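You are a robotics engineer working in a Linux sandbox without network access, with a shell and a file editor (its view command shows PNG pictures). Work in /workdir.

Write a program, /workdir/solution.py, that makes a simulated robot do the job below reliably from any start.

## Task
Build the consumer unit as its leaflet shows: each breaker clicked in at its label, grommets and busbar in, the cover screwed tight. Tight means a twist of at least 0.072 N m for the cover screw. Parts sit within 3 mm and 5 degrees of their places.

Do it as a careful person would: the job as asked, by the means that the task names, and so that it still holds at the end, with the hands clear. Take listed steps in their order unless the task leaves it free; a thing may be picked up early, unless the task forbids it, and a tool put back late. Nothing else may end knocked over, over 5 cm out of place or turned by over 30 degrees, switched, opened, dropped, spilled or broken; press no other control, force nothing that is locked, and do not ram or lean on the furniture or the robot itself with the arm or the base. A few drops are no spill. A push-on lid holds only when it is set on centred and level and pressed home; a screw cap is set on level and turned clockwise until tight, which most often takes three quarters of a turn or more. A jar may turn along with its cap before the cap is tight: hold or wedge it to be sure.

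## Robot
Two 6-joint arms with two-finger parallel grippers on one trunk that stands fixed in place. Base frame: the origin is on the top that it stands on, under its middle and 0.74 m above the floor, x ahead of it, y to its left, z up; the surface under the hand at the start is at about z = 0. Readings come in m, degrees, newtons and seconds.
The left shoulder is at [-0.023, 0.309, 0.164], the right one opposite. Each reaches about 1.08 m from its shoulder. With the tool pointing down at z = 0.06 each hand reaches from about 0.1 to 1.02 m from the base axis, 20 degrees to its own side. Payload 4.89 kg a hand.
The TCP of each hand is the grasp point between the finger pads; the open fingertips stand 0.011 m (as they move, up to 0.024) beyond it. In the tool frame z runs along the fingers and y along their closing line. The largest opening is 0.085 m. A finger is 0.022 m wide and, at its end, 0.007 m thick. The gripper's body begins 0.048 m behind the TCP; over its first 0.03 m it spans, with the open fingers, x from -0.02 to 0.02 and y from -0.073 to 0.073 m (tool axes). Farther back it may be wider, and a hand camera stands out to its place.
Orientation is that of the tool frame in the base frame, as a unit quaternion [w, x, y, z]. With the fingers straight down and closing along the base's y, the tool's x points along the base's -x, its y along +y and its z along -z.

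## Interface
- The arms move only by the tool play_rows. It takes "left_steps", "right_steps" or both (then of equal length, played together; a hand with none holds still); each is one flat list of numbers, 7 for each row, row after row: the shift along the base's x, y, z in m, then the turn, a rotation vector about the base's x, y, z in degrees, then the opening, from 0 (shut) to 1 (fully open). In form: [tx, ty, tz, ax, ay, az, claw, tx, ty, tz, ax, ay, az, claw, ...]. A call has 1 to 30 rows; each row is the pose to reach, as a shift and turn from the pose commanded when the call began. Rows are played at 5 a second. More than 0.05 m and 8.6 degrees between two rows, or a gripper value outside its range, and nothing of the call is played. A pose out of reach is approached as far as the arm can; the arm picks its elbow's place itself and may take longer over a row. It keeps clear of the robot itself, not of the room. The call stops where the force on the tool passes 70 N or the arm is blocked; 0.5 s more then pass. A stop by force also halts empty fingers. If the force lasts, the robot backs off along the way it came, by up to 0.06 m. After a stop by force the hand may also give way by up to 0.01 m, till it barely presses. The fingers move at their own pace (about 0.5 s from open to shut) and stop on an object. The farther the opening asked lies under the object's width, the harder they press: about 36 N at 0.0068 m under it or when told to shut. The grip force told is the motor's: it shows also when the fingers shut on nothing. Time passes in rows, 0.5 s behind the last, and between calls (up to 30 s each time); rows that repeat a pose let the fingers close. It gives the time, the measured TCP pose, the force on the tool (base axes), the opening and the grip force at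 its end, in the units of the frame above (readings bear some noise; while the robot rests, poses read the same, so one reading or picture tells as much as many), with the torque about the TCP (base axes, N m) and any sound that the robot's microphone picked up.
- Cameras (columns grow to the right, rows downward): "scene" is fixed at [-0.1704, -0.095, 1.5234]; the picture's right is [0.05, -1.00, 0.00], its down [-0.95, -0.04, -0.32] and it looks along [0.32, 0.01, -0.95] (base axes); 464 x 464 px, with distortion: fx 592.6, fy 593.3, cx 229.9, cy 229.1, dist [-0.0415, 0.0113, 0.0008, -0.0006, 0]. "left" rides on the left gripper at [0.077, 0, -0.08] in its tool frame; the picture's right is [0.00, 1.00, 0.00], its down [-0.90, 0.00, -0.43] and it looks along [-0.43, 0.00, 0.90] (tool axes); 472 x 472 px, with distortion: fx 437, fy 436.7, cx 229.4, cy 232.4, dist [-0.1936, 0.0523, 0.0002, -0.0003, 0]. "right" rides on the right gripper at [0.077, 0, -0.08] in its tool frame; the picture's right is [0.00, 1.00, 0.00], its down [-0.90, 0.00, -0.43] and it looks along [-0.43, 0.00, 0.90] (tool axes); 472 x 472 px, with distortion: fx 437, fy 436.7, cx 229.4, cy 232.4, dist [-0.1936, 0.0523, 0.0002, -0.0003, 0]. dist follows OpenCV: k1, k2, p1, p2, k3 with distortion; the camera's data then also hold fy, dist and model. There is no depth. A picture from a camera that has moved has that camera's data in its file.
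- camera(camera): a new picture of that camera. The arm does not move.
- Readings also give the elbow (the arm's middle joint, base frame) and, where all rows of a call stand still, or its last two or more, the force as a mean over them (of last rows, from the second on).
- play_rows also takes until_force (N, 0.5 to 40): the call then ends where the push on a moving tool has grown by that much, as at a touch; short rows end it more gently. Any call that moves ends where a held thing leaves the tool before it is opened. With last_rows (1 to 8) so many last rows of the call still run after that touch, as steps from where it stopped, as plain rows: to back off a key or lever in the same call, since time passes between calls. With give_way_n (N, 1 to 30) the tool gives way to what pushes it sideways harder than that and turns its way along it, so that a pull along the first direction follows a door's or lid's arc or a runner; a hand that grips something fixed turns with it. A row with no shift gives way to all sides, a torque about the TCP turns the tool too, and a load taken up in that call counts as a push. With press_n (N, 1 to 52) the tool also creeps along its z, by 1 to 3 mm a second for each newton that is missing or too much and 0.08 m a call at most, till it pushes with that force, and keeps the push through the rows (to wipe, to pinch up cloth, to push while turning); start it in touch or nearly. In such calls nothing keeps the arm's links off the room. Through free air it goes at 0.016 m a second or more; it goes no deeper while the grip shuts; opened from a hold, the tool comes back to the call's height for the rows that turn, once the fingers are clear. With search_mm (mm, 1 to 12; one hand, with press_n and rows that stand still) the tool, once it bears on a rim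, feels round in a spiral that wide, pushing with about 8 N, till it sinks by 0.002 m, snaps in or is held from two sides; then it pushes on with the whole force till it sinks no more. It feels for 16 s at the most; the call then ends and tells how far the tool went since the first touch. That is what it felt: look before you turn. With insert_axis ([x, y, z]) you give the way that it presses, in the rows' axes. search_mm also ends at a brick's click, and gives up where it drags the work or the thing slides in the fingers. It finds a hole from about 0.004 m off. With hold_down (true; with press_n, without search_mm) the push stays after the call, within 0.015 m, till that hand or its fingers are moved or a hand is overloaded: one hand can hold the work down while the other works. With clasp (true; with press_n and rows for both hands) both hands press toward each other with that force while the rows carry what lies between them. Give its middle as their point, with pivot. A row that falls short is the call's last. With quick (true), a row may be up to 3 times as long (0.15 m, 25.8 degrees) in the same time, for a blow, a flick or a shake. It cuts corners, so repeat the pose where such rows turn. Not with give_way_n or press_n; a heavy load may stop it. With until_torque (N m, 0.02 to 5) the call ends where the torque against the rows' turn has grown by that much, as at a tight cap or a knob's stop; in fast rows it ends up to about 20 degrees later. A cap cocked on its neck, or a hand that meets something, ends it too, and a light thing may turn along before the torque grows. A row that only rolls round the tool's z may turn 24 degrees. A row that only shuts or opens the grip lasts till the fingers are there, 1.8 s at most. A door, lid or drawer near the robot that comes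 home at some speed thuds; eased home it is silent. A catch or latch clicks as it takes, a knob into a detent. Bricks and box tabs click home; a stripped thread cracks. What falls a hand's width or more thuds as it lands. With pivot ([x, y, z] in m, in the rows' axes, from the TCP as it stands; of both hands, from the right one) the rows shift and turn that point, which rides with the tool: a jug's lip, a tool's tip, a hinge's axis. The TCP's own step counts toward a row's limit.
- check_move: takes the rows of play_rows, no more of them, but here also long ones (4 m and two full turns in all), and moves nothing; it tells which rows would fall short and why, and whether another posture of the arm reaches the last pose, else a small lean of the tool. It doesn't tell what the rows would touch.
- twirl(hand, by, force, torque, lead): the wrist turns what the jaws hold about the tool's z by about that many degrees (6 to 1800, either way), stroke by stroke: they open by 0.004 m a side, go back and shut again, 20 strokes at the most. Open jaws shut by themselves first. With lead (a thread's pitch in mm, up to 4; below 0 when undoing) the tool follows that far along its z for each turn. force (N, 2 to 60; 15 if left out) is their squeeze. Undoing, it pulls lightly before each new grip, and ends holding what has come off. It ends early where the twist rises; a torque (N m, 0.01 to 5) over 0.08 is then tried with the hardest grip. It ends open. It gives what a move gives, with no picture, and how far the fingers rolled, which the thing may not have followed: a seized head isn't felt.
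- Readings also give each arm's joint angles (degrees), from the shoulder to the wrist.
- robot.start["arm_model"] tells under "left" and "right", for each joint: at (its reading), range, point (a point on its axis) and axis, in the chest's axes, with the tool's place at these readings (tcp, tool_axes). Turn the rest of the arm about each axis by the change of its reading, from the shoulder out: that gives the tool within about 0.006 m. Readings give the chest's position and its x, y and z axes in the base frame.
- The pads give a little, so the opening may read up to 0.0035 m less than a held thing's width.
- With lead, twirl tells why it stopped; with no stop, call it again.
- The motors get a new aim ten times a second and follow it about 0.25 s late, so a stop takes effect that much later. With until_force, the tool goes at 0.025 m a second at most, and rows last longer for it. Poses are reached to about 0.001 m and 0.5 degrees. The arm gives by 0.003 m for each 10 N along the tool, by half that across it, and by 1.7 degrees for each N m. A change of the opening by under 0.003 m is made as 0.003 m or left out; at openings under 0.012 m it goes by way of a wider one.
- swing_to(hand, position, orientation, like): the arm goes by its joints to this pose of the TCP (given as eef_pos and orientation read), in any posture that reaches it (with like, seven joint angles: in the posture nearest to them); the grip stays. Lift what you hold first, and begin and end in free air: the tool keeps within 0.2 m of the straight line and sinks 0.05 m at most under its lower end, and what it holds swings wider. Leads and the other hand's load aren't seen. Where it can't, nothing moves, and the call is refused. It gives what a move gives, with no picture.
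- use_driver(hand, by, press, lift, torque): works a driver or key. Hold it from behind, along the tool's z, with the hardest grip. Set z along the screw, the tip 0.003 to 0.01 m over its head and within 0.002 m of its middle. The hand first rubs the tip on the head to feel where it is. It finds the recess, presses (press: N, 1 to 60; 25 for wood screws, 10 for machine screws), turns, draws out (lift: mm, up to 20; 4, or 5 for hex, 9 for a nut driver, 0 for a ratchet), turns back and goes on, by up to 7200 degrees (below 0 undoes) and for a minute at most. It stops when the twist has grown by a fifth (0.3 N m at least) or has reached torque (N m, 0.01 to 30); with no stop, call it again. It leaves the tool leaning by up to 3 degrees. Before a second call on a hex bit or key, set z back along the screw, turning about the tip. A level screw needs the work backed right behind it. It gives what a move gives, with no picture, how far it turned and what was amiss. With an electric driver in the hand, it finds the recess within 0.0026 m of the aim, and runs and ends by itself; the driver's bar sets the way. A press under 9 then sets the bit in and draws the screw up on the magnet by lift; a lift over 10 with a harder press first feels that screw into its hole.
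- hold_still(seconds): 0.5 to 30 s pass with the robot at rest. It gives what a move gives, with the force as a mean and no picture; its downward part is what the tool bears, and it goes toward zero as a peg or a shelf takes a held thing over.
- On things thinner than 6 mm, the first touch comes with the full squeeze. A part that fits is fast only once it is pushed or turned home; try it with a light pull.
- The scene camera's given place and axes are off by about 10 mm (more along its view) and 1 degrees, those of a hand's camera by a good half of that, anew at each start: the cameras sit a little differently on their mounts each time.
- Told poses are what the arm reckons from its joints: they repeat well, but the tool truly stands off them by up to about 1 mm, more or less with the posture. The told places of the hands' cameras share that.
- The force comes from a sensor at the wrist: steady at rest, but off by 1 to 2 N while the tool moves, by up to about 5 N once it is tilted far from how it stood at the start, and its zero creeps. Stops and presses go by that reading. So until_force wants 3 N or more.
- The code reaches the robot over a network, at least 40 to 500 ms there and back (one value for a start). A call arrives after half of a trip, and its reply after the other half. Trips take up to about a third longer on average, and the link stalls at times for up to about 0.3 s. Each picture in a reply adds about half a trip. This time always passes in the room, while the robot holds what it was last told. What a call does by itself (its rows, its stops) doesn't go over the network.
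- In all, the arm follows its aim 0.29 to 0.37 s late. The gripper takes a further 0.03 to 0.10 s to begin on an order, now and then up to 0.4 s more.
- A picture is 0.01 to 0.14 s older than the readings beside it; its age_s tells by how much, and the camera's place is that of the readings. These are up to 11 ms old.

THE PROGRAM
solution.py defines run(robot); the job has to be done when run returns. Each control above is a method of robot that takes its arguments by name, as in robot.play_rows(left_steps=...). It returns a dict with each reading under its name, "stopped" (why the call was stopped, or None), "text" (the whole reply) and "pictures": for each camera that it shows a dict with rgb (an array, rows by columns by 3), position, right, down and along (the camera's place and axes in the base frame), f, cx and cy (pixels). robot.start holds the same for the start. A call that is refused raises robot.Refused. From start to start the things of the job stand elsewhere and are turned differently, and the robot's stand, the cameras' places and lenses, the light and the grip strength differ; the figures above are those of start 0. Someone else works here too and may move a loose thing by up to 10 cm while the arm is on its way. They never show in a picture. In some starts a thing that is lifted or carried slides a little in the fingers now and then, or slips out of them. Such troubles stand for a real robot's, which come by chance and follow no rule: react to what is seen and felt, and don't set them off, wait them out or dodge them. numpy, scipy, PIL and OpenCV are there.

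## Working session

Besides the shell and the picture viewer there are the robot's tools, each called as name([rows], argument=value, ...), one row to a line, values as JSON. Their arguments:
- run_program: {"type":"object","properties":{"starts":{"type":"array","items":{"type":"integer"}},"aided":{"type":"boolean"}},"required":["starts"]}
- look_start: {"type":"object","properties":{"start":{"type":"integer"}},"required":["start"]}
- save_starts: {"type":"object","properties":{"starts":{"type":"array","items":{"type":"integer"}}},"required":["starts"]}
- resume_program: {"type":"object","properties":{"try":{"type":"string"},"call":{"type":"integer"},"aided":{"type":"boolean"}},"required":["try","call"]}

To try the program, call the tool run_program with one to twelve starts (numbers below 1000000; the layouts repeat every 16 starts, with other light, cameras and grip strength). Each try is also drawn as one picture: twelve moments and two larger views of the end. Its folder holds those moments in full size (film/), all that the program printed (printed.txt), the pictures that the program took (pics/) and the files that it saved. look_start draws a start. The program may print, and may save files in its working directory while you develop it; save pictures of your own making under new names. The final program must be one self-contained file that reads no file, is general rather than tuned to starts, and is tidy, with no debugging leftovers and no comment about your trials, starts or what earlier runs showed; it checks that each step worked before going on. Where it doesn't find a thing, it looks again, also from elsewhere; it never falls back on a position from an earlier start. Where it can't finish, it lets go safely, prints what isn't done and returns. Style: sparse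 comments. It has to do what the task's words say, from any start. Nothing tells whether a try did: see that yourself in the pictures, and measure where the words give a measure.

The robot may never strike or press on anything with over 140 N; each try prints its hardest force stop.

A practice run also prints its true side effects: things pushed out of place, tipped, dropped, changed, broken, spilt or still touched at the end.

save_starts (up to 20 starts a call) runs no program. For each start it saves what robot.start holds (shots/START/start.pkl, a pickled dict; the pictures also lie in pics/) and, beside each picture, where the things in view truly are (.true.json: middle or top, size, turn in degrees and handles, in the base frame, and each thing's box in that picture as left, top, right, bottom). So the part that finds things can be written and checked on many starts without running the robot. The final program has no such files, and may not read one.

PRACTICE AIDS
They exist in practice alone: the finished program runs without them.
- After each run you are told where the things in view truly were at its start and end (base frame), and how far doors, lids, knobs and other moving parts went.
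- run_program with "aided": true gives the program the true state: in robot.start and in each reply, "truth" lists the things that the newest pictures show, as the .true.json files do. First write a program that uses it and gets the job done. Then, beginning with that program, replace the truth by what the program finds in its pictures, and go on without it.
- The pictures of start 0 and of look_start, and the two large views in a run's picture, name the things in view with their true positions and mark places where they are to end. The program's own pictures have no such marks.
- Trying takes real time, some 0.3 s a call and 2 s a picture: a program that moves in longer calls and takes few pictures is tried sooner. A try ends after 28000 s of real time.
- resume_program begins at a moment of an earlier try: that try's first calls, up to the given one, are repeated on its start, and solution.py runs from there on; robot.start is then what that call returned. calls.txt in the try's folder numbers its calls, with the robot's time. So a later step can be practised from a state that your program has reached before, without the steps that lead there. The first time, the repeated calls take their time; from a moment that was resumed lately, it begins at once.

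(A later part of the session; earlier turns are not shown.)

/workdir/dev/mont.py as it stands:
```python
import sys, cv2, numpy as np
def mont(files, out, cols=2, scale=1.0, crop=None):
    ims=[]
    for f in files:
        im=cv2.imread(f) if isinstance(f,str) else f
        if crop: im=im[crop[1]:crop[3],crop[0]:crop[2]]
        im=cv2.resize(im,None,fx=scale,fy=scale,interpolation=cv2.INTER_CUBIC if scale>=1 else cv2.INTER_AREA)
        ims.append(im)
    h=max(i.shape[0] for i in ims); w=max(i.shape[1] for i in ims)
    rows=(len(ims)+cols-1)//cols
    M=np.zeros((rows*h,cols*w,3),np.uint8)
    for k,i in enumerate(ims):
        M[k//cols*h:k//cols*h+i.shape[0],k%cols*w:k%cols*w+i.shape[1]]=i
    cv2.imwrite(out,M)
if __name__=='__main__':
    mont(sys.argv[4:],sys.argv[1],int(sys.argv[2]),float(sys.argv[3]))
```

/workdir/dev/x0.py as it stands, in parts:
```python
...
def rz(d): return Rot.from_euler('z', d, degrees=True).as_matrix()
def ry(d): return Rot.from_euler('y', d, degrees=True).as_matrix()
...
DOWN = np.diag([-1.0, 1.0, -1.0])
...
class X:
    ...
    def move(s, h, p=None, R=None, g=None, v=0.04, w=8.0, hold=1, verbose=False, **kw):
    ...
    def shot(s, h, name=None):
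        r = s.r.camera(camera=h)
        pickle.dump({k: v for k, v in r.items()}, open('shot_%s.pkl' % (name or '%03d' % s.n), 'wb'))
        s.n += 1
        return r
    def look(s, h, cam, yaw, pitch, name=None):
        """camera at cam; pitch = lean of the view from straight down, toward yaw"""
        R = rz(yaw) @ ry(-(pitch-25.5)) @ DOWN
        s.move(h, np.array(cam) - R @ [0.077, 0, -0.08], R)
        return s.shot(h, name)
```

run_program(starts=[0], aided=true)

```text
start 0: the program ran to its end; ended at 30 s after 22 calls; force stops 0; side effects: none; picture: runs/003_start0/film.png
truly, at the start (base frame, m): comb busbar middle [0.121, 0.03, 0.014], turned 97.0 degrees; cable grommet middle [0.248, 0.208, 0.015], turned -46.0 degrees; cable grommet middle [0.084, 0.134, 0.015], turned -62.0 degrees; cable grommet middle [0.175, 0.102, 0.015], turned 36.0 degrees; consumer unit cover middle [0.376, 0.268, 0.013], turned -92.0 degrees; main switch middle [0.485, -0.407, 0.018], turned 166.0 degrees; earth leakage breaker middle [0.183, -0.152, 0.018], turned 86.0 degrees; oven breaker middle [0.184, -0.325, 0.041], turned -94.0 degrees; hob breaker middle [0.436, -0.18, 0.041], turned -83.0 degrees; socket breaker middle [0.371, -0.32, 0.041], turned -82.0 degrees; fan breaker middle [0.188, -0.236, 0.041], turned -96.0 degrees; lighting breaker middle [0.303, -0.24, 0.041], turned -104.0 degrees; blanking piece middle [0.235, -0.376, 0.036], turned -106.0 degrees; electric cross screwdriver middle [0.492, -0.271, 0.159], turned -72.0 degrees; consumer unit leaflet middle [0.6, 0.086, 0.133], turned -86.0 degrees; way bar (green end pushed in: it drives in; red: o middle [0.488, -0.273, 0.108], slid to 0.005 (shut -0.005, open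 0.005)
truly, at the end (base frame, m): comb busbar middle [0.121, 0.03, 0.014], turned 97.0 degrees; cable grommet middle [0.248, 0.208, 0.015], turned -46.0 degrees; cable grommet middle [0.084, 0.134, 0.015], turned -62.0 degrees; cable grommet middle [0.175, 0.102, 0.015], turned 36.0 degrees; consumer unit cover middle [0.376, 0.268, 0.013], turned -92.0 degrees; main switch middle [0.485, -0.407, 0.018], turned 166.0 degrees; earth leakage breaker middle [0.183, -0.152, 0.018], turned 86.0 degrees; oven breaker middle [0.184, -0.325, 0.041], turned -94.0 degrees; hob breaker middle [0.436, -0.18, 0.041], turned -83.0 degrees; socket breaker middle [0.371, -0.32, 0.041], turned -82.0 degrees; fan breaker middle [0.188, -0.236, 0.041], turned -96.0 degrees; lighting breaker middle [0.303, -0.24, 0.041], turned -104.0 degrees; blanking piece middle [0.235, -0.376, 0.036], turned -106.0 degrees; electric cross screwdriver middle [0.492, -0.271, 0.159], turned -72.0 degrees; way bar (green end pushed in: it drives in; red: o middle [0.488, -0.273, 0.108], slid to 0.005 (shut -0.005, open 0.005); electric cross screwdriver shaft middle [0.493, -0.271, 0.055], turned to 0.0 degrees (shut 0.0, open 360.0)
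truly, parts that move: way bar (green end pushed in: it drives in; red: o slides from -5 (shut) to 5 (open) mm: 5 at the start, 5 to 5 on the way, 5 at the end; electric cross screwdriver shaft turns from 0 (shut) to 360 (open) degrees: 0 at the start, 0 to 0 on the way, 0 at the end
t axes', 'truth', 'pictures']) dict_keys([])
taken dict_keys(['stopped', 'text', 'taken', 'truth', 'pictures'])
[{'name': 'comb busbar', 'centre': [0.121, 0.03, 0.014], 'size': [0.106, 0.009, 0.027], 'yaw': 97.0, 'tilt': 0, 'foot_top_z': [0.0, 0.027]}, {'name': 'cable grommet', 'centre': [0.248, 0.208, 0.015], 'size': [0.034, 0.009, 0.031], 'yaw': -46.0, 'tilt': 0, 'foot_top_z': [0.0, 0.031]}, {'name': 'cable grommet', 'centre': [0.084, 0.134, 0.015], 'size': [0.034, 0.009, 0.031], 'yaw': -62.0, 'tilt': 0, 'foot_top_z': [0.0, 0.031]}, {'name': 'cable grommet', 'centre': [0.175, 0.102, 0.015], 'size': [0.034, 0.009, 0.031], 'yaw': 36.0, 'tilt': 0, 'foot_top_z': [0.0, 0.031]}, {'name': 'consumer unit cover', 'centre': [0.376, 0.268, 0.013], 'size': [0.232, 0.15, 0.025], 'yaw': -92.0, 'tilt': 0, 'foot_top_z': [0.0, 0.025]}, {'name': 'main switch', 'centre': [0.485, -0.407, 0.018], 'size': [0.036, 0.082, 0.081], 'yaw': 166.0, 'tilt': 90, 'foot_top_z': [0.0, 0.036]}, {'name': 'earth leakage breaker', 'centre': [0.183, -0.152, 0.018], 'size': [0.036, 0.082, 0.081], 'yaw': 86.0, 'tilt': 90, 'foot_top_z': [0.0, 0.036]}, {'name': 'oven breaker', 'centre': [0.184, -0.325, 0.041], 'size': [0.018, 0.082, 0.081], 'yaw': -94.0, 'tilt': 0, 'foot_top_z': [0.0, 0.081]}, {'name': 'hob breaker', 'centre': [0.436, -0.18, 0.041], 'size': [0.018, 0.082, 0.081], 'yaw': -83.0, 'tilt': 0, 'foot_top_z': [0.0, 0.081]}, {'name': 'socket breaker', 'centre': [0.371, -0.32, 0.041], 'size': [0.018, 0.082, 0.081], 'yaw': -82.0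, 'tilt': 0, 'foot_top_z': [0.0, 0.081]}, {'name': 'fan breaker', 'centre': [0.188, -0.236, 0.041], 'size': [0.018, 0.082, 0.081], 'yaw': -96.0, 'tilt': 0, 'foot_top_z': [0.0, 0.081]}, {'name': 'lighting breaker', 'centre': [0.303, -0.24, 0.041], 'size': [0.018, 0.082, 0.081], 'yaw': -104.0, 'tilt': 0, 'foot_top_z': [0.0, 0.081]}, {'name': 'blanking piece', 'centre': [0.235, -0.376, 0.036], 'size': [0.018, 0.082, 0.072], 'yaw': -106.0, 'tilt': 0, 'foot_top_z': [0.0, 0.072]}, {'name': 'consumer unit leaflet', 'centre': [0.6, 0.086, 0.133], 'size': [0.42, 0.193, 0.265], 'yaw': -86.0, 'tilt': 0, 'foot_top_z': [0.0, 0.265]}, {'name': 'electric cross screwdriver', 'centre': [0.492, -0.271, 0.159], 'size': [0.042, 0.042, 0.134], 'yaw': -72.0, 'tilt': 0, 'foot_top_z': [0.092, 0.226]}, {'name': 'way bar (green end pushed in: it drives in; red: o', 'centre': [0.488, -0.273, 0.108], 'moves': 'slides', 'axis': [-0.95, -0.31, -0.01], 'now': 0.005, 'shut_open': [-0.005, 0.005]}]
```

```bash
cd /workdir; ls runs/003_start0 runs/003_start0/*/; cut -c1-600 runs/003_start0/printed.txt | head -60; cat runs/003_start0/calls.txt | cut -c1-200 | head -30
```

```text
runs/003_start0:
calls.txt
film
film.png
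pics
printed.txt
shot_000.pkl
shot_001.pkl
shot_002.pkl
shot_003.pkl
shot_004.pkl
shot_005.pkl
shot_006.pkl
shot_007.pkl
shot_008.pkl
shot_009.pkl
shot_010.pkl
solution.py

runs/003_start0/film/:
00_0s.png
01_7s.png
02_7s.png
03_12s.png
04_17s.png
05_17s.png
06_23s.png
07_23s.png
08_29s.png
09_30s.png
10_30s.png
11_30s.png

runs/003_start0/pics/:
000_left.json
000_left.png
000_right.json
000_right.png
000_scene.json
000_scene.png
003_left.json
003_left.png
006_left.json
006_left.png
008_left.json
008_left.png
010_left.json
010_left.png
013_left.json
013_left.png
016_left.json
016_left.png
018_left.json
018_left.png
021_left.json
021_left.png
023_left.json
023_left.png
026_left.json
026_left.png
027_scene.json
027_scene.png
/workdir/runs/003_start0 ['.link', 'solution.py', 'printed.txt', 'pics'] ['Refused', '_answer', '_n', 'start']
[{'name': 'comb busbar', 'centre': [0.121, 0.03, 0.014], 'size': [0.106, 0.009, 0.027], 'yaw': 97.0, 'tilt': 0, 'foot_top_z': [0.0, 0.027]}, {'name': 'cable grommet', 'centre': [0.248, 0.208, 0.015], 'size': [0.034, 0.009, 0.031], 'yaw': -46.0, 'tilt': 0, 'foot_top_z': [0.0, 0.031]}, {'name': 'cable grommet', 'centre': [0.084, 0.134, 0.015], 'size': [0.034, 0.009, 0.031], 'yaw': -62.0, 'tilt': 0, 'foot_top_z': [0.0, 0.031]}, {'name': 'cable grommet', 'centre': [0.175, 0.102, 0.015], 'size': [0.034, 0.009, 0.031], 'yaw': 36.0, 'tilt': 0, 'foot_top_z': [0.0, 0.031]}, {'name': 'consumer unit cove
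clock: 2.0
left_eef_pos: [0.3494, 0.0797, 0.3496]
left_orientation: [0.001, 0.001, 1.0, 0.0]
left_ft_force: [0.5, -0.5, 0.1]
left_moment: [0.08, 0.09, -0.01]
left_finger_gap: 0.0851
left_gripper_force: 0.1
left_joint angles: [32.2, -8.9, 0.0, 97.8, 88.9, 90.1, 32.1]
left_elbow: [0.0012, 0.449, 0.5841]
right_eef_pos: [0.3761, -0.4168, 0.3664]
right_orientation: [0.0, 0.002, 1.0, 0.0]
right_ft_force: [-0.1, -0.3, 0.1]
right_moment: [0.04, -0.01, 0.0]
right_finger_gap: 0.0851
right_gripper_force: 0.0
right_joint angles: [-24.5, -28.0, 0.0, 107.8, 79.8, 90.0, -24.3]
right_elbow: [-0.119, -0.331, 0.539]
left joints allow a turn about the tool's z of: [200.0, -140.0]
chest position: [0.0001, -0.0, 0.164]
chest axes: [[1.0, 0.0001, 0.0], [-0.0001, 1.0, 0.0], [0.0, 0.0, 1.0]]
dict_keys(['stopped', 'text', 'clock', 'left_eef_pos', 'left_orientation', 'left_ft_force', 'left_moment', 'left_finger_gap', 'left_gripper_force', 'left_joint angles', 'left_elbow', 'right_eef_pos', 'right_orientation', 'right_ft_force', 'right_moment', 'right_finger_gap', 'right_gripper_force', 'right_joint angles', 'right_elbow', "left joints allow a turn about the tool's z of", 'chest position', 'chest axes', 'truth', 'pictures']) dict_keys([])
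taken dict_keys(['stopped', 'text', 'taken', 'truth', 'pictures'])
[{'name': 'comb busbar', 'centre': [0.121, 0.03, 0.014], 'size': [0.106, 0.009, 0.027], 'yaw': 97.0, 'tilt': 0, 'foot_top_z': [0.0, 0.027]}, {'name': 'cable grommet', 'centre': [0.248, 0.208, 0.015], 'size': [0.034, 0.009, 0.031], 'yaw': -46.0, 'tilt': 0, 'foot_top_z': [0.0, 0.031]}, {'name': 'cable grommet', 'centre': [0.084, 0.134, 0.015], 'size': [0.034, 0.009, 0.031], 'yaw': -62.0, 'tilt': 0, 'foot_top_z': [0.0, 0.031]}, {'name': 'cable grommet', 'centre': [0.175, 0.102, 0.015], 'size': [0.034, 0.009, 0.031], 'yaw': 36.0, 'tilt': 0, 'foot_top_z': [0.0, 0.031]}, {'name': 'consumer unit cove
1 2.0 s play_rows
2 4.0 s play_rows
3 4.3 s camera
4 6.6 s play_rows
5 6.9 s camera
6 9.2 s play_rows
7 9.5 s camera
8 11.4 s play_rows
9 11.8 s camera
10 14.1 s play_rows
11 14.3 s camera
12 17.1 s play_rows
13 17.4 s camera
14 19.7 s play_rows
15 20.0 s camera
16 22.7 s play_rows
17 23.0 s camera
18 26.7 s play_rows
19 26.9 s camera
20 29.3 s play_rows
21 29.6 s camera
22 30.0 s camera
```

```bash
cd /workdir; P=runs/003_start0/pics; python3 - <<'E'
import cv2,sys
sys.path.insert(0,'dev')
from mont import mont
P='runs/003_start0/pics/'
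mont([cv2.imread(P+f'{n:03d}_left.png')[::-1,::-1] for n in (6,8,13,10)],'v/a.png',2,2)
mont([cv2.imread(P+f'{n:03d}_left.png')[::-1,::-1] for n in (3,16,18,21,23,26)],'v/b.png',3,1.4)
E
```

```text
(no output)
```

View /workdir/v/a.png

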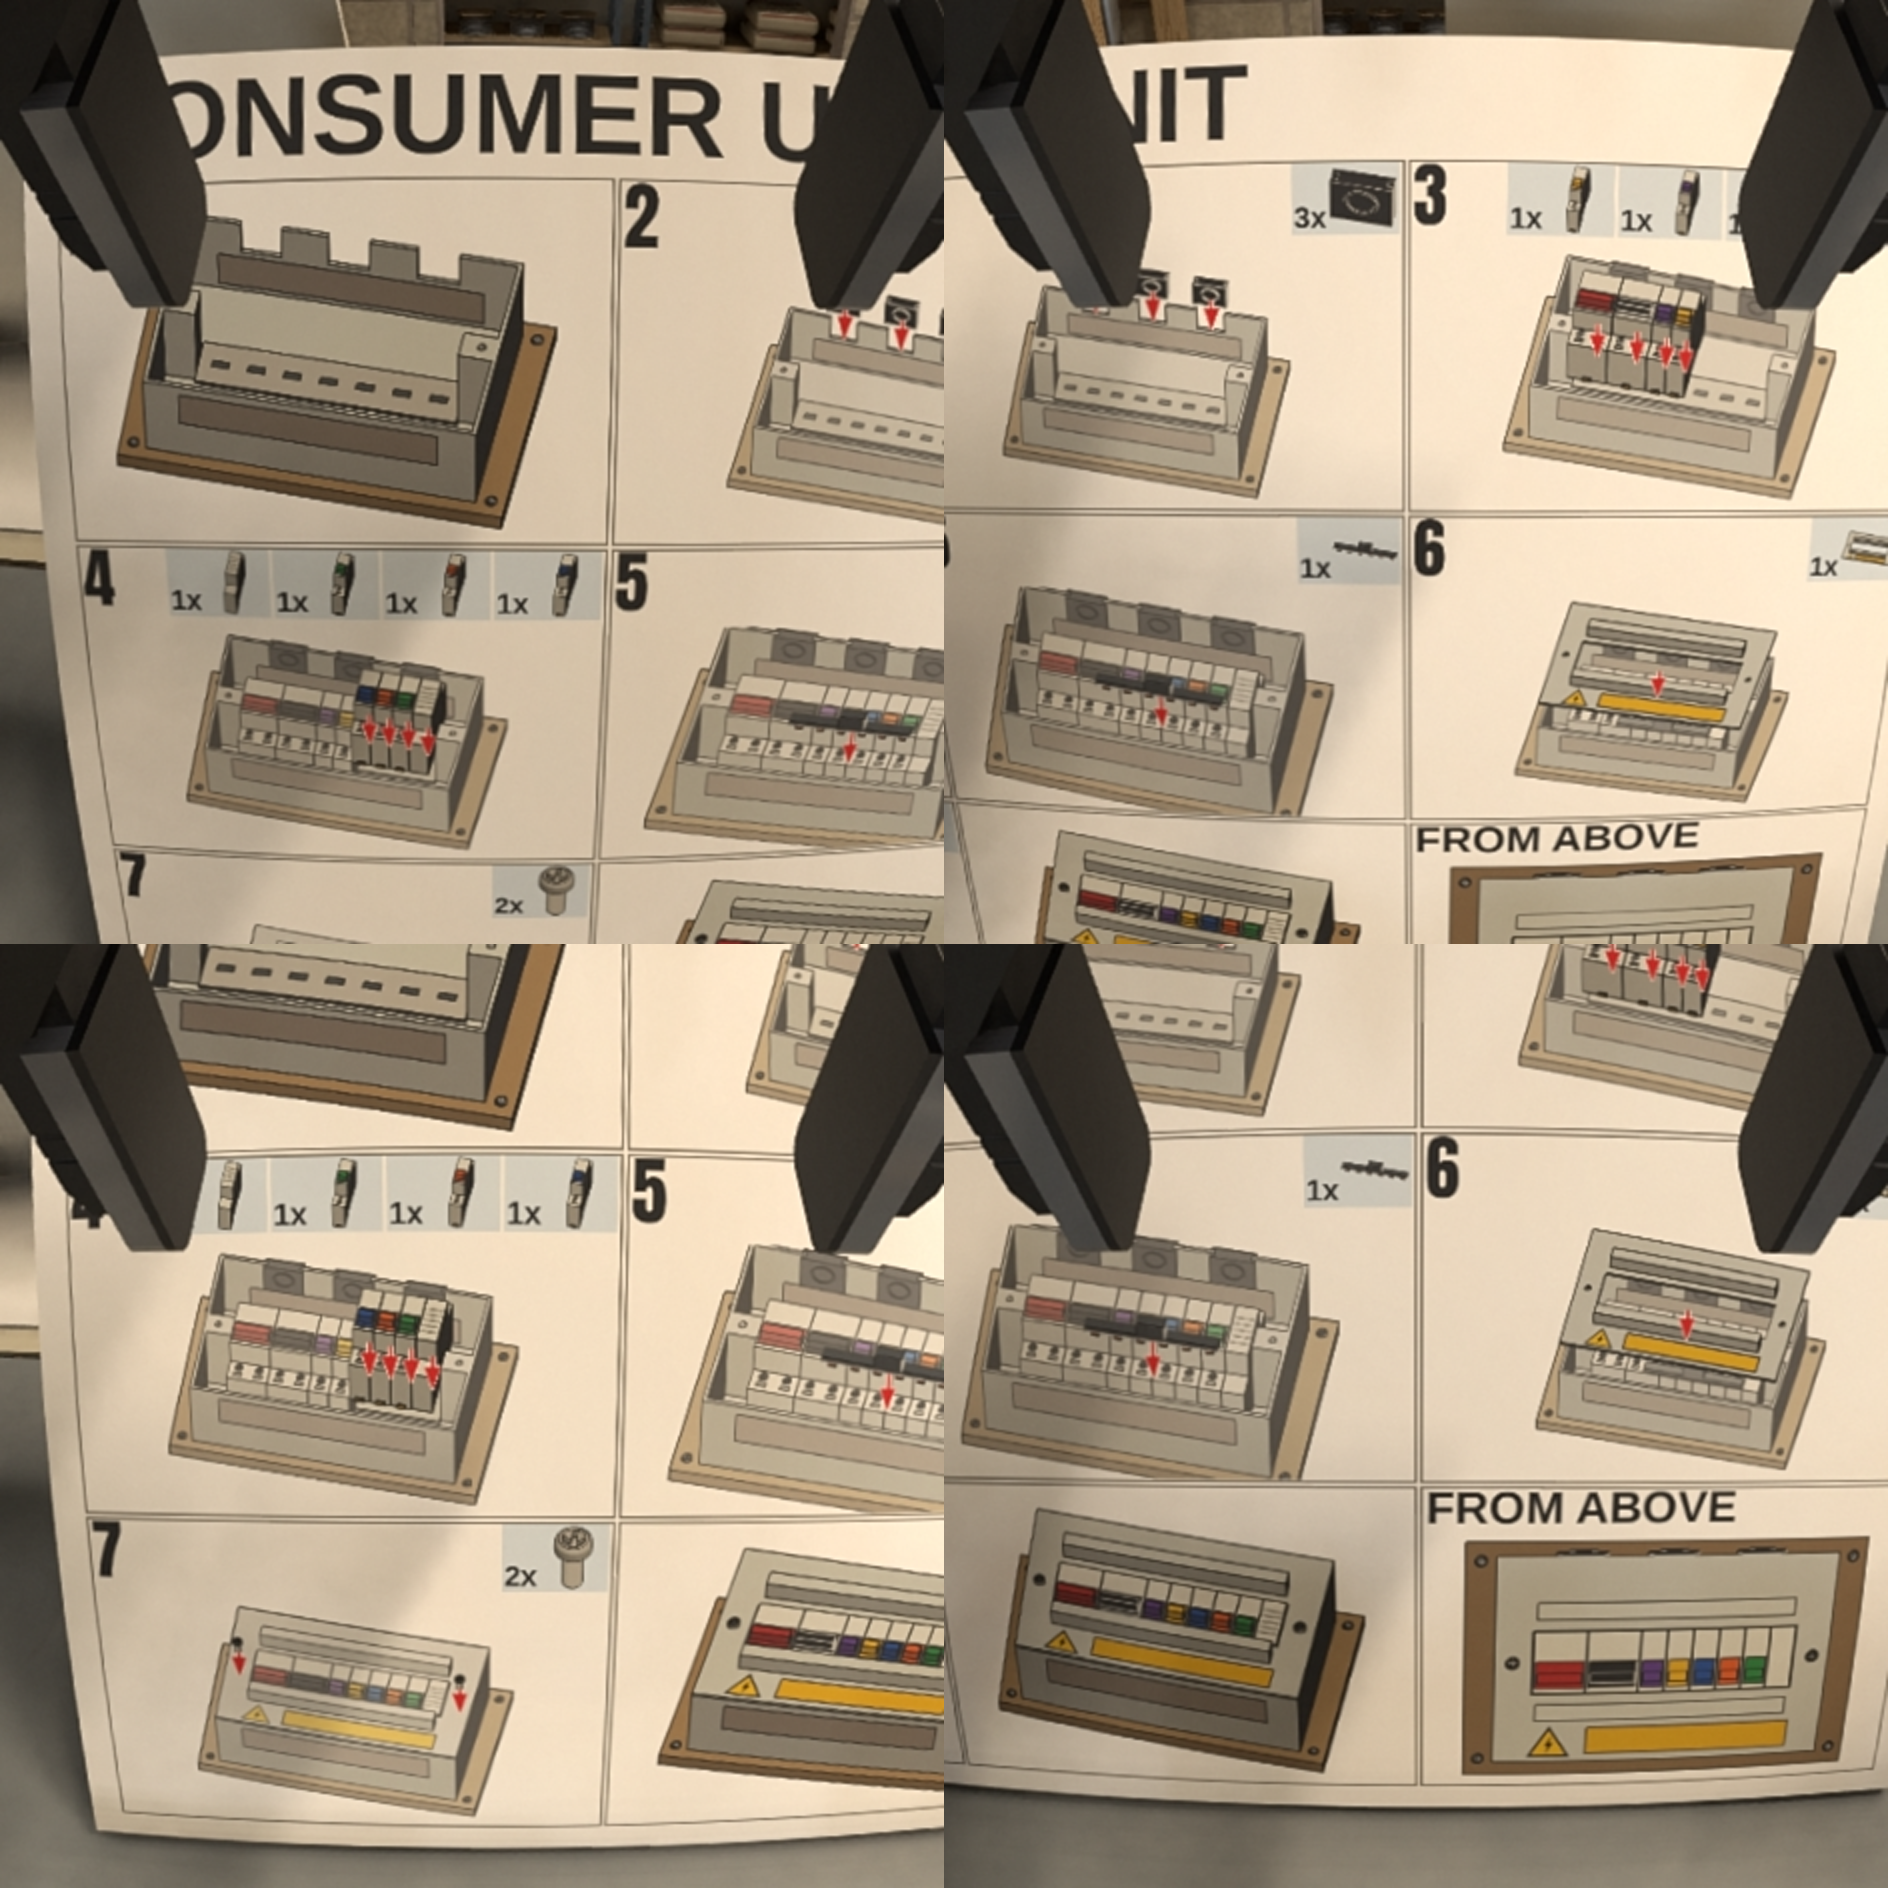

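View /workdir/v/b.png

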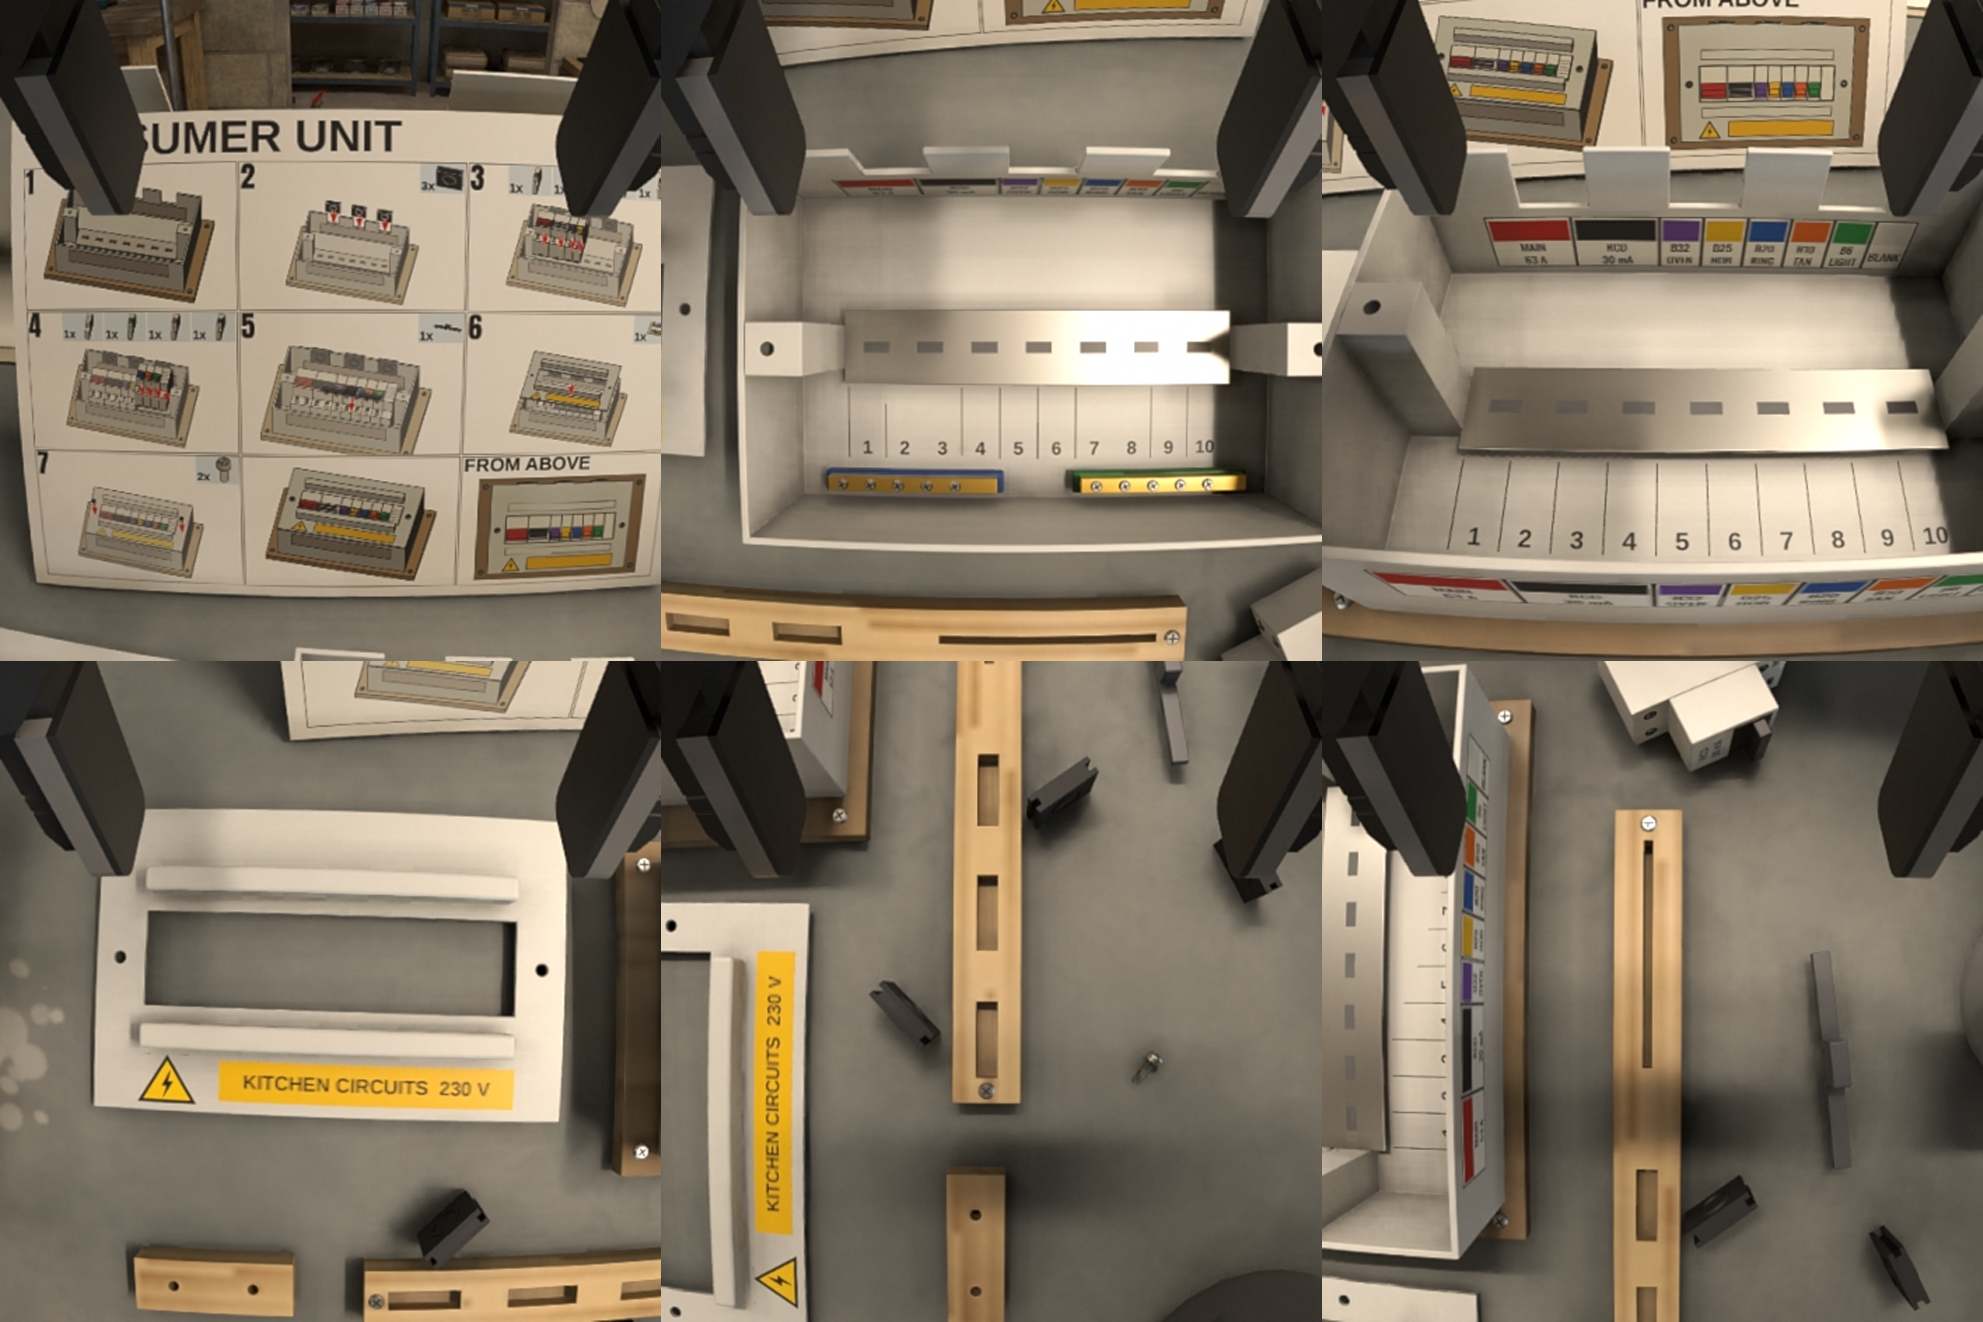

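```bash
cd /workdir; cat >> dev/x0.py <<'E'
    def at(s, h, target, dist, yaw, pitch, name=None, up=0.0):
        d = rz(yaw) @ ry(-(pitch+up)) @ np.array([0, 0, -1.0])
        return s.look(h, np.array(target) - d*dist, yaw, pitch, name)
E
cat > dev/e1.py <<'E'
def run(robot):
    x = X(robot)
    B = [0.36, -0.01, 0.04]
    x.move('left', [0.35, 0.08, 0.35], DOWN)
    for k,(yaw,pitch) in enumerate([(0,10),(0,35),(-45,20),(-90,20),(-135,20),(-180,15),(-90,40),(45,20),(90,15)]):
        x.at('left', B, 0.31, yaw, pitch, 'Lbox%d'%k)
    x.move('left', [0.3, 0.15, 0.3], DOWN)
    G = [0.175, 0.102, 0.015]
    for k,(yaw,pitch) in enumerate([(-54,0),(-54,50),(-144,45),(-100,40)]):
        x.at('left', G, 0.16, yaw, pitch, 'Lgrom%d'%k)
    G = [0.121, 0.03, 0.014]
    for k,(yaw,pitch) in enumerate([(-83,40),(-173,5),(-173,55),(-130,50)]):
        x.at('left', G, 0.17, yaw, pitch, 'Lbus%d'%k)
    x.move('left', [0.3, 0.15, 0.25], rz(-90)@DOWN)
    G = [0.376, 0.268, 0.0]
    for k,(yaw,pitch) in enumerate([(-90,5),(-90,40),(-45,30),(0,30),(0,5)]):
        x.at('left', G, 0.30, yaw, pitch, 'Lcov%d'%k)
    x.move('left', [0.35, 0.4, 0.35], DOWN)
    G = [0.485, -0.407, 0.018]
    x.move('right', [0.42, -0.44, 0.33], DOWN)
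    for k,(yaw,pitch) in enumerate([(0,5),(30,45),(76,45),(-30,45)]):
        x.at('right', G, 0.19, yaw, pitch, 'Rmain%d'%k)
    x.move('right', [0.38, -0.42, 0.25], DOWN)
    G = [0.371, -0.32, 0.045]
    for k,(yaw,pitch) in enumerate([(8,5),(8,40),(50,40),(98,50),(98,5)]):
        x.at('right', G, 0.19, yaw, pitch, 'Rsock%d'%k)
    x.move('right', [0.38, -0.42, 0.35], rz(90)@DOWN)
    G = [0.492, -0.271, 0.14]
    for k,(yaw,pitch) in enumerate([(108,55),(60,45),(18,45),(18,10)]):
        x.at('right', G, 0.28, yaw, pitch, 'Rdrv%d'%k)
    x.move('right', [0.35, -0.2, 0.38], DOWN)
    for k,(yaw,pitch) in enumerate([(0,10),(0,35),(45,20),(90,20),(135,20),(180,15),(90,35),(-45,20)]):
        x.at('right', B, 0.36, yaw, pitch, 'Rbox%d'%k)
    x.move('right', [0.35, -0.2, 0.38], DOWN)
    for k,g in enumerate([0.75,0.5,0.25,0.0]):
        r = x.move('right', g=g, hold=3); print(g, r['right_finger_gap'])
        x.shot('right','Rfing%d'%k)
E
cat dev/x0.py dev/e1.py > solution.py
python3 - <<'E'
import cv2,sys
sys.path.insert(0,'dev')
from mont import mont
mont([cv2.imread(f'shots/{n}/pics/000_left.png')[100:320][::-1,::-1] for n in (1,4,5,6,8,9,10,11,12,13,14,15)],'v/a.png',4,1)
E
```

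```text
(no output)
```

run_program(starts=[0])

```text
start 0: the program ran to its end; ended at 161 s after 103 calls; force stops 0; side effects: none; picture: runs/004_start0/film.png
truly, at the start (base frame, m): comb busbar middle [0.121, 0.03, 0.014], turned 97.0 degrees; cable grommet middle [0.248, 0.208, 0.015], turned -46.0 degrees; cable grommet middle [0.084, 0.134, 0.015], turned -62.0 degrees; cable grommet middle [0.175, 0.102, 0.015], turned 36.0 degrees; consumer unit cover middle [0.376, 0.268, 0.013], turned -92.0 degrees; main switch middle [0.485, -0.407, 0.018], turned 166.0 degrees; earth leakage breaker middle [0.183, -0.152, 0.018], turned 86.0 degrees; oven breaker middle [0.184, -0.325, 0.041], turned -94.0 degrees; hob breaker middle [0.436, -0.18, 0.041], turned -83.0 degrees; socket breaker middle [0.371, -0.32, 0.041], turned -82.0 degrees; fan breaker middle [0.188, -0.236, 0.041], turned -96.0 degrees; lighting breaker middle [0.303, -0.24, 0.041], turned -104.0 degrees; blanking piece middle [0.235, -0.376, 0.036], turned -106.0 degrees; electric cross screwdriver middle [0.492, -0.271, 0.159], turned -72.0 degrees; consumer unit leaflet middle [0.6, 0.086, 0.133], turned -86.0 degrees; way bar (green end pushed in: it drives in; red: o middle [0.488, -0.273, 0.108], slid to 0.005 (shut -0.005, open 0.005)
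truly, at the end (base frame, m): comb busbar middle [0.121, 0.03, 0.014], turned 97.0 degrees; cable grommet middle [0.248, 0.208, 0.015], turned -46.0 degrees; cable grommet middle [0.084, 0.134, 0.015], turned -62.0 degrees; cable grommet middle [0.175, 0.102, 0.015], turned 36.0 degrees; consumer unit cover middle [0.376, 0.268, 0.013], turned -92.0 degrees; main switch middle [0.485, -0.407, 0.018], turned 166.0 degrees; earth leakage breaker middle [0.183, -0.152, 0.018], turned 86.0 degrees; oven breaker middle [0.184, -0.325, 0.041], turned -94.0 degrees; hob breaker middle [0.436, -0.18, 0.041], turned -83.0 degrees; socket breaker middle [0.371, -0.32, 0.041], turned -82.0 degrees; fan breaker middle [0.188, -0.236, 0.041], turned -96.0 degrees; lighting breaker middle [0.303, -0.24, 0.041], turned -104.0 degrees; blanking piece middle [0.235, -0.376, 0.036], turned -106.0 degrees; electric cross screwdriver middle [0.495, -0.269, 0.159], turned -73.0 degrees; way bar (green end pushed in: it drives in; red: o middle [0.489, -0.272, 0.109], slid to 0.005 (shut -0.005, open 0.005); air vent middle [0.387, 0.498, 0.052], turned -90.0 degrees
truly, parts that move: way bar (green end pushed in: it drives in; red: o slides from -5 (shut) to 5 (open) mm: 5 at the start, 5 to 5 on the way, 5 at the end; electric cross screwdriver shaft turns from 0 (shut) to 360 (open) degrees: 0 at the start, 0 to 0.1 on the way, 0.1 at the end
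off left [0.16364127 0.11763396 0.0769805 ] [ 0.00235873 -0.00353396 -0.0003805 ]
off left [0.18620419 0.11014032 0.07842889] [ 0.00189581 -0.00324032 -0.00052889]
off left [0.17643577 0.11014264 0.07939456] [ 0.00206423 -0.00424264 -0.00039456]
off left [0.11920899 0.04458658 0.086055  ] [ 0.00219101 -0.00388658 -0.000455  ]
off left [0.09192764 0.02643036 0.08145336] [ 0.00527236 -0.00123036  0.00074664]
off left [0.15359976 0.03400275 0.07979615] [ 0.00600024 -0.00150275  0.00040385]
off left [0.13834567 0.05067177 0.08240837] [ 5.15432618e-03 -1.07176910e-03  9.16283389e-05]
off left [0.3  0.15 0.25] [ 0.0056 -0.0014  0.0005]
off left [0.376      0.25003955 0.19695867] [ 0.0054     -0.00153955  0.00044133]
off left [0.376      0.36625851 0.17164078] [ 0.005      -0.00095851  0.00015922]
off left [0.32865168 0.31534832 0.18609558] [ 0.00554832 -0.00134832  0.00040442]
off left [0.30903936 0.268      0.18609558] [ 0.00616064 -0.0014      0.00010442]
off left [0.39396045 0.268      0.19695867] [ 0.00563955 -0.0013      0.00044133]
off left [0.35 0.4  0.35] [ 0.0055 -0.0017  0.0005]
0.75 0.0639
0.5 0.0421
0.25 0.0212
0.0 0.0
```

View /workdir/v/a.png

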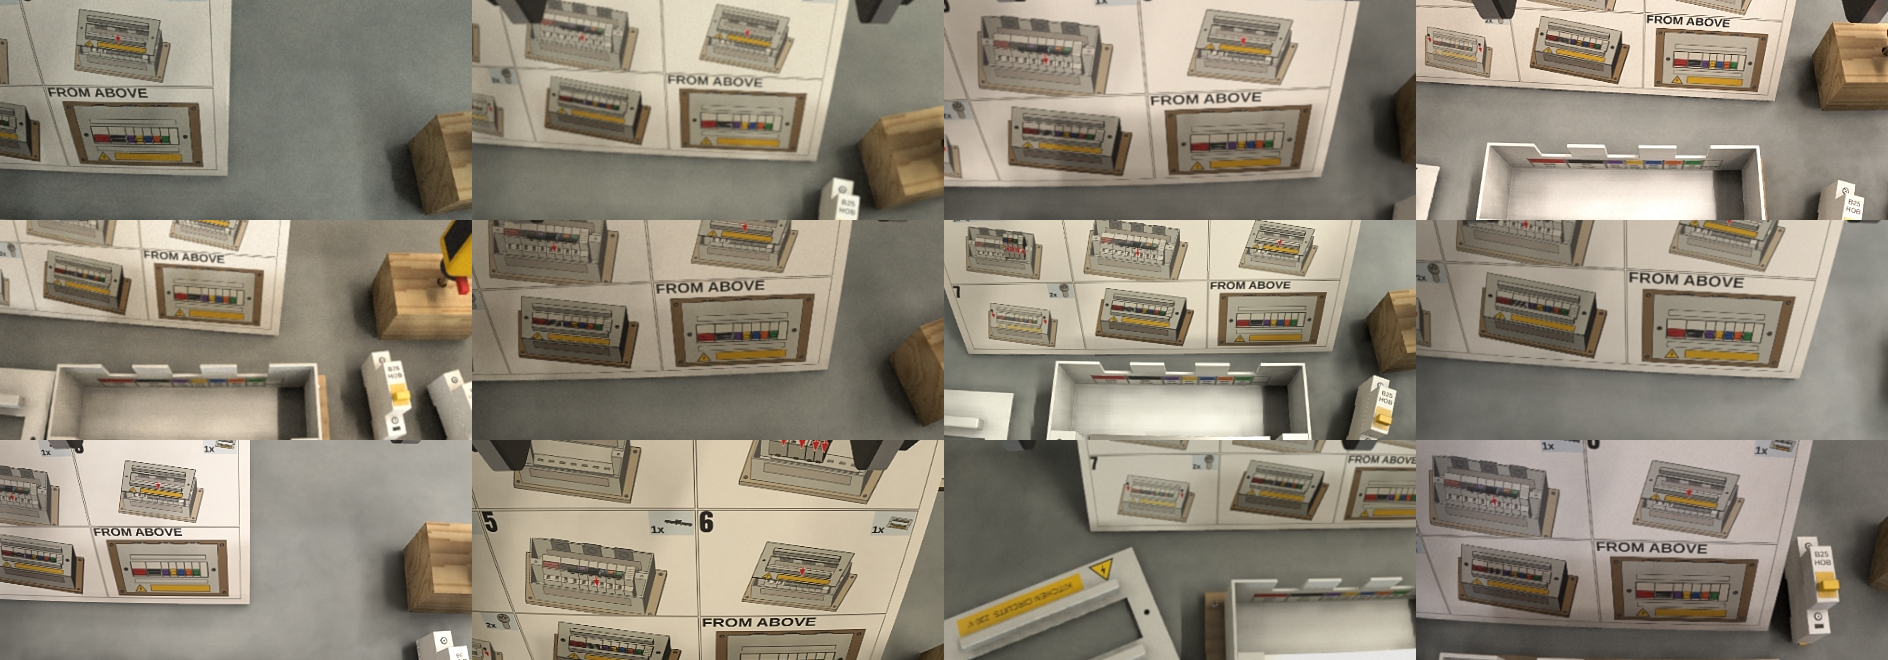

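```bash
cd /workdir; cat > dev/show.py <<'E'
import sys,pickle,glob,cv2,numpy as np
sys.path.insert(0,'/workdir/dev')
from mont import mont
def load(run,name):
    d=pickle.load(open(glob.glob(f'/workdir/runs/{run}*/shot_{name}.pkl')[0],'rb'))
    return list(d['pictures'].values())[0]
if __name__=='__main__':
    out,cols,scale,run=sys.argv[1:5]
    mont([load(run,n)['rgb'][::-1,::-1,::-1] for n in sys.argv[5:]],out,int(cols),float(scale))
E
python3 - <<'E'
import sys; sys.path.insert(0,'dev')
from show import *
g=lambda n,c,gam=1:(255*(load('004',n)['rgb'][::-1,::-1,::-1][c[1]:c[3],c[0]:c[2]]/255.)**gam).astype(np.uint8)
c=(106,106,366,366)
mont([g('Rmain%d'%k,c) for k in range(4)]+[g('Rsock%d'%k,c) for k in range(4)],'v/a.png',4,1.8)
c=(86,86,386,386)
mont([g('Lgrom%d'%k,(161,161,311,311),0.55).repeat(2,0).repeat(2,1) for k in range(4)]+[g('Lbus%d'%k,c,0.6) for k in range(4)]+[g('Rdrv%d'%k,(86,126,386,426),0.8) for k in range(4)],'v/b.png',4,1.5)
E
```

```text
(no output)
```

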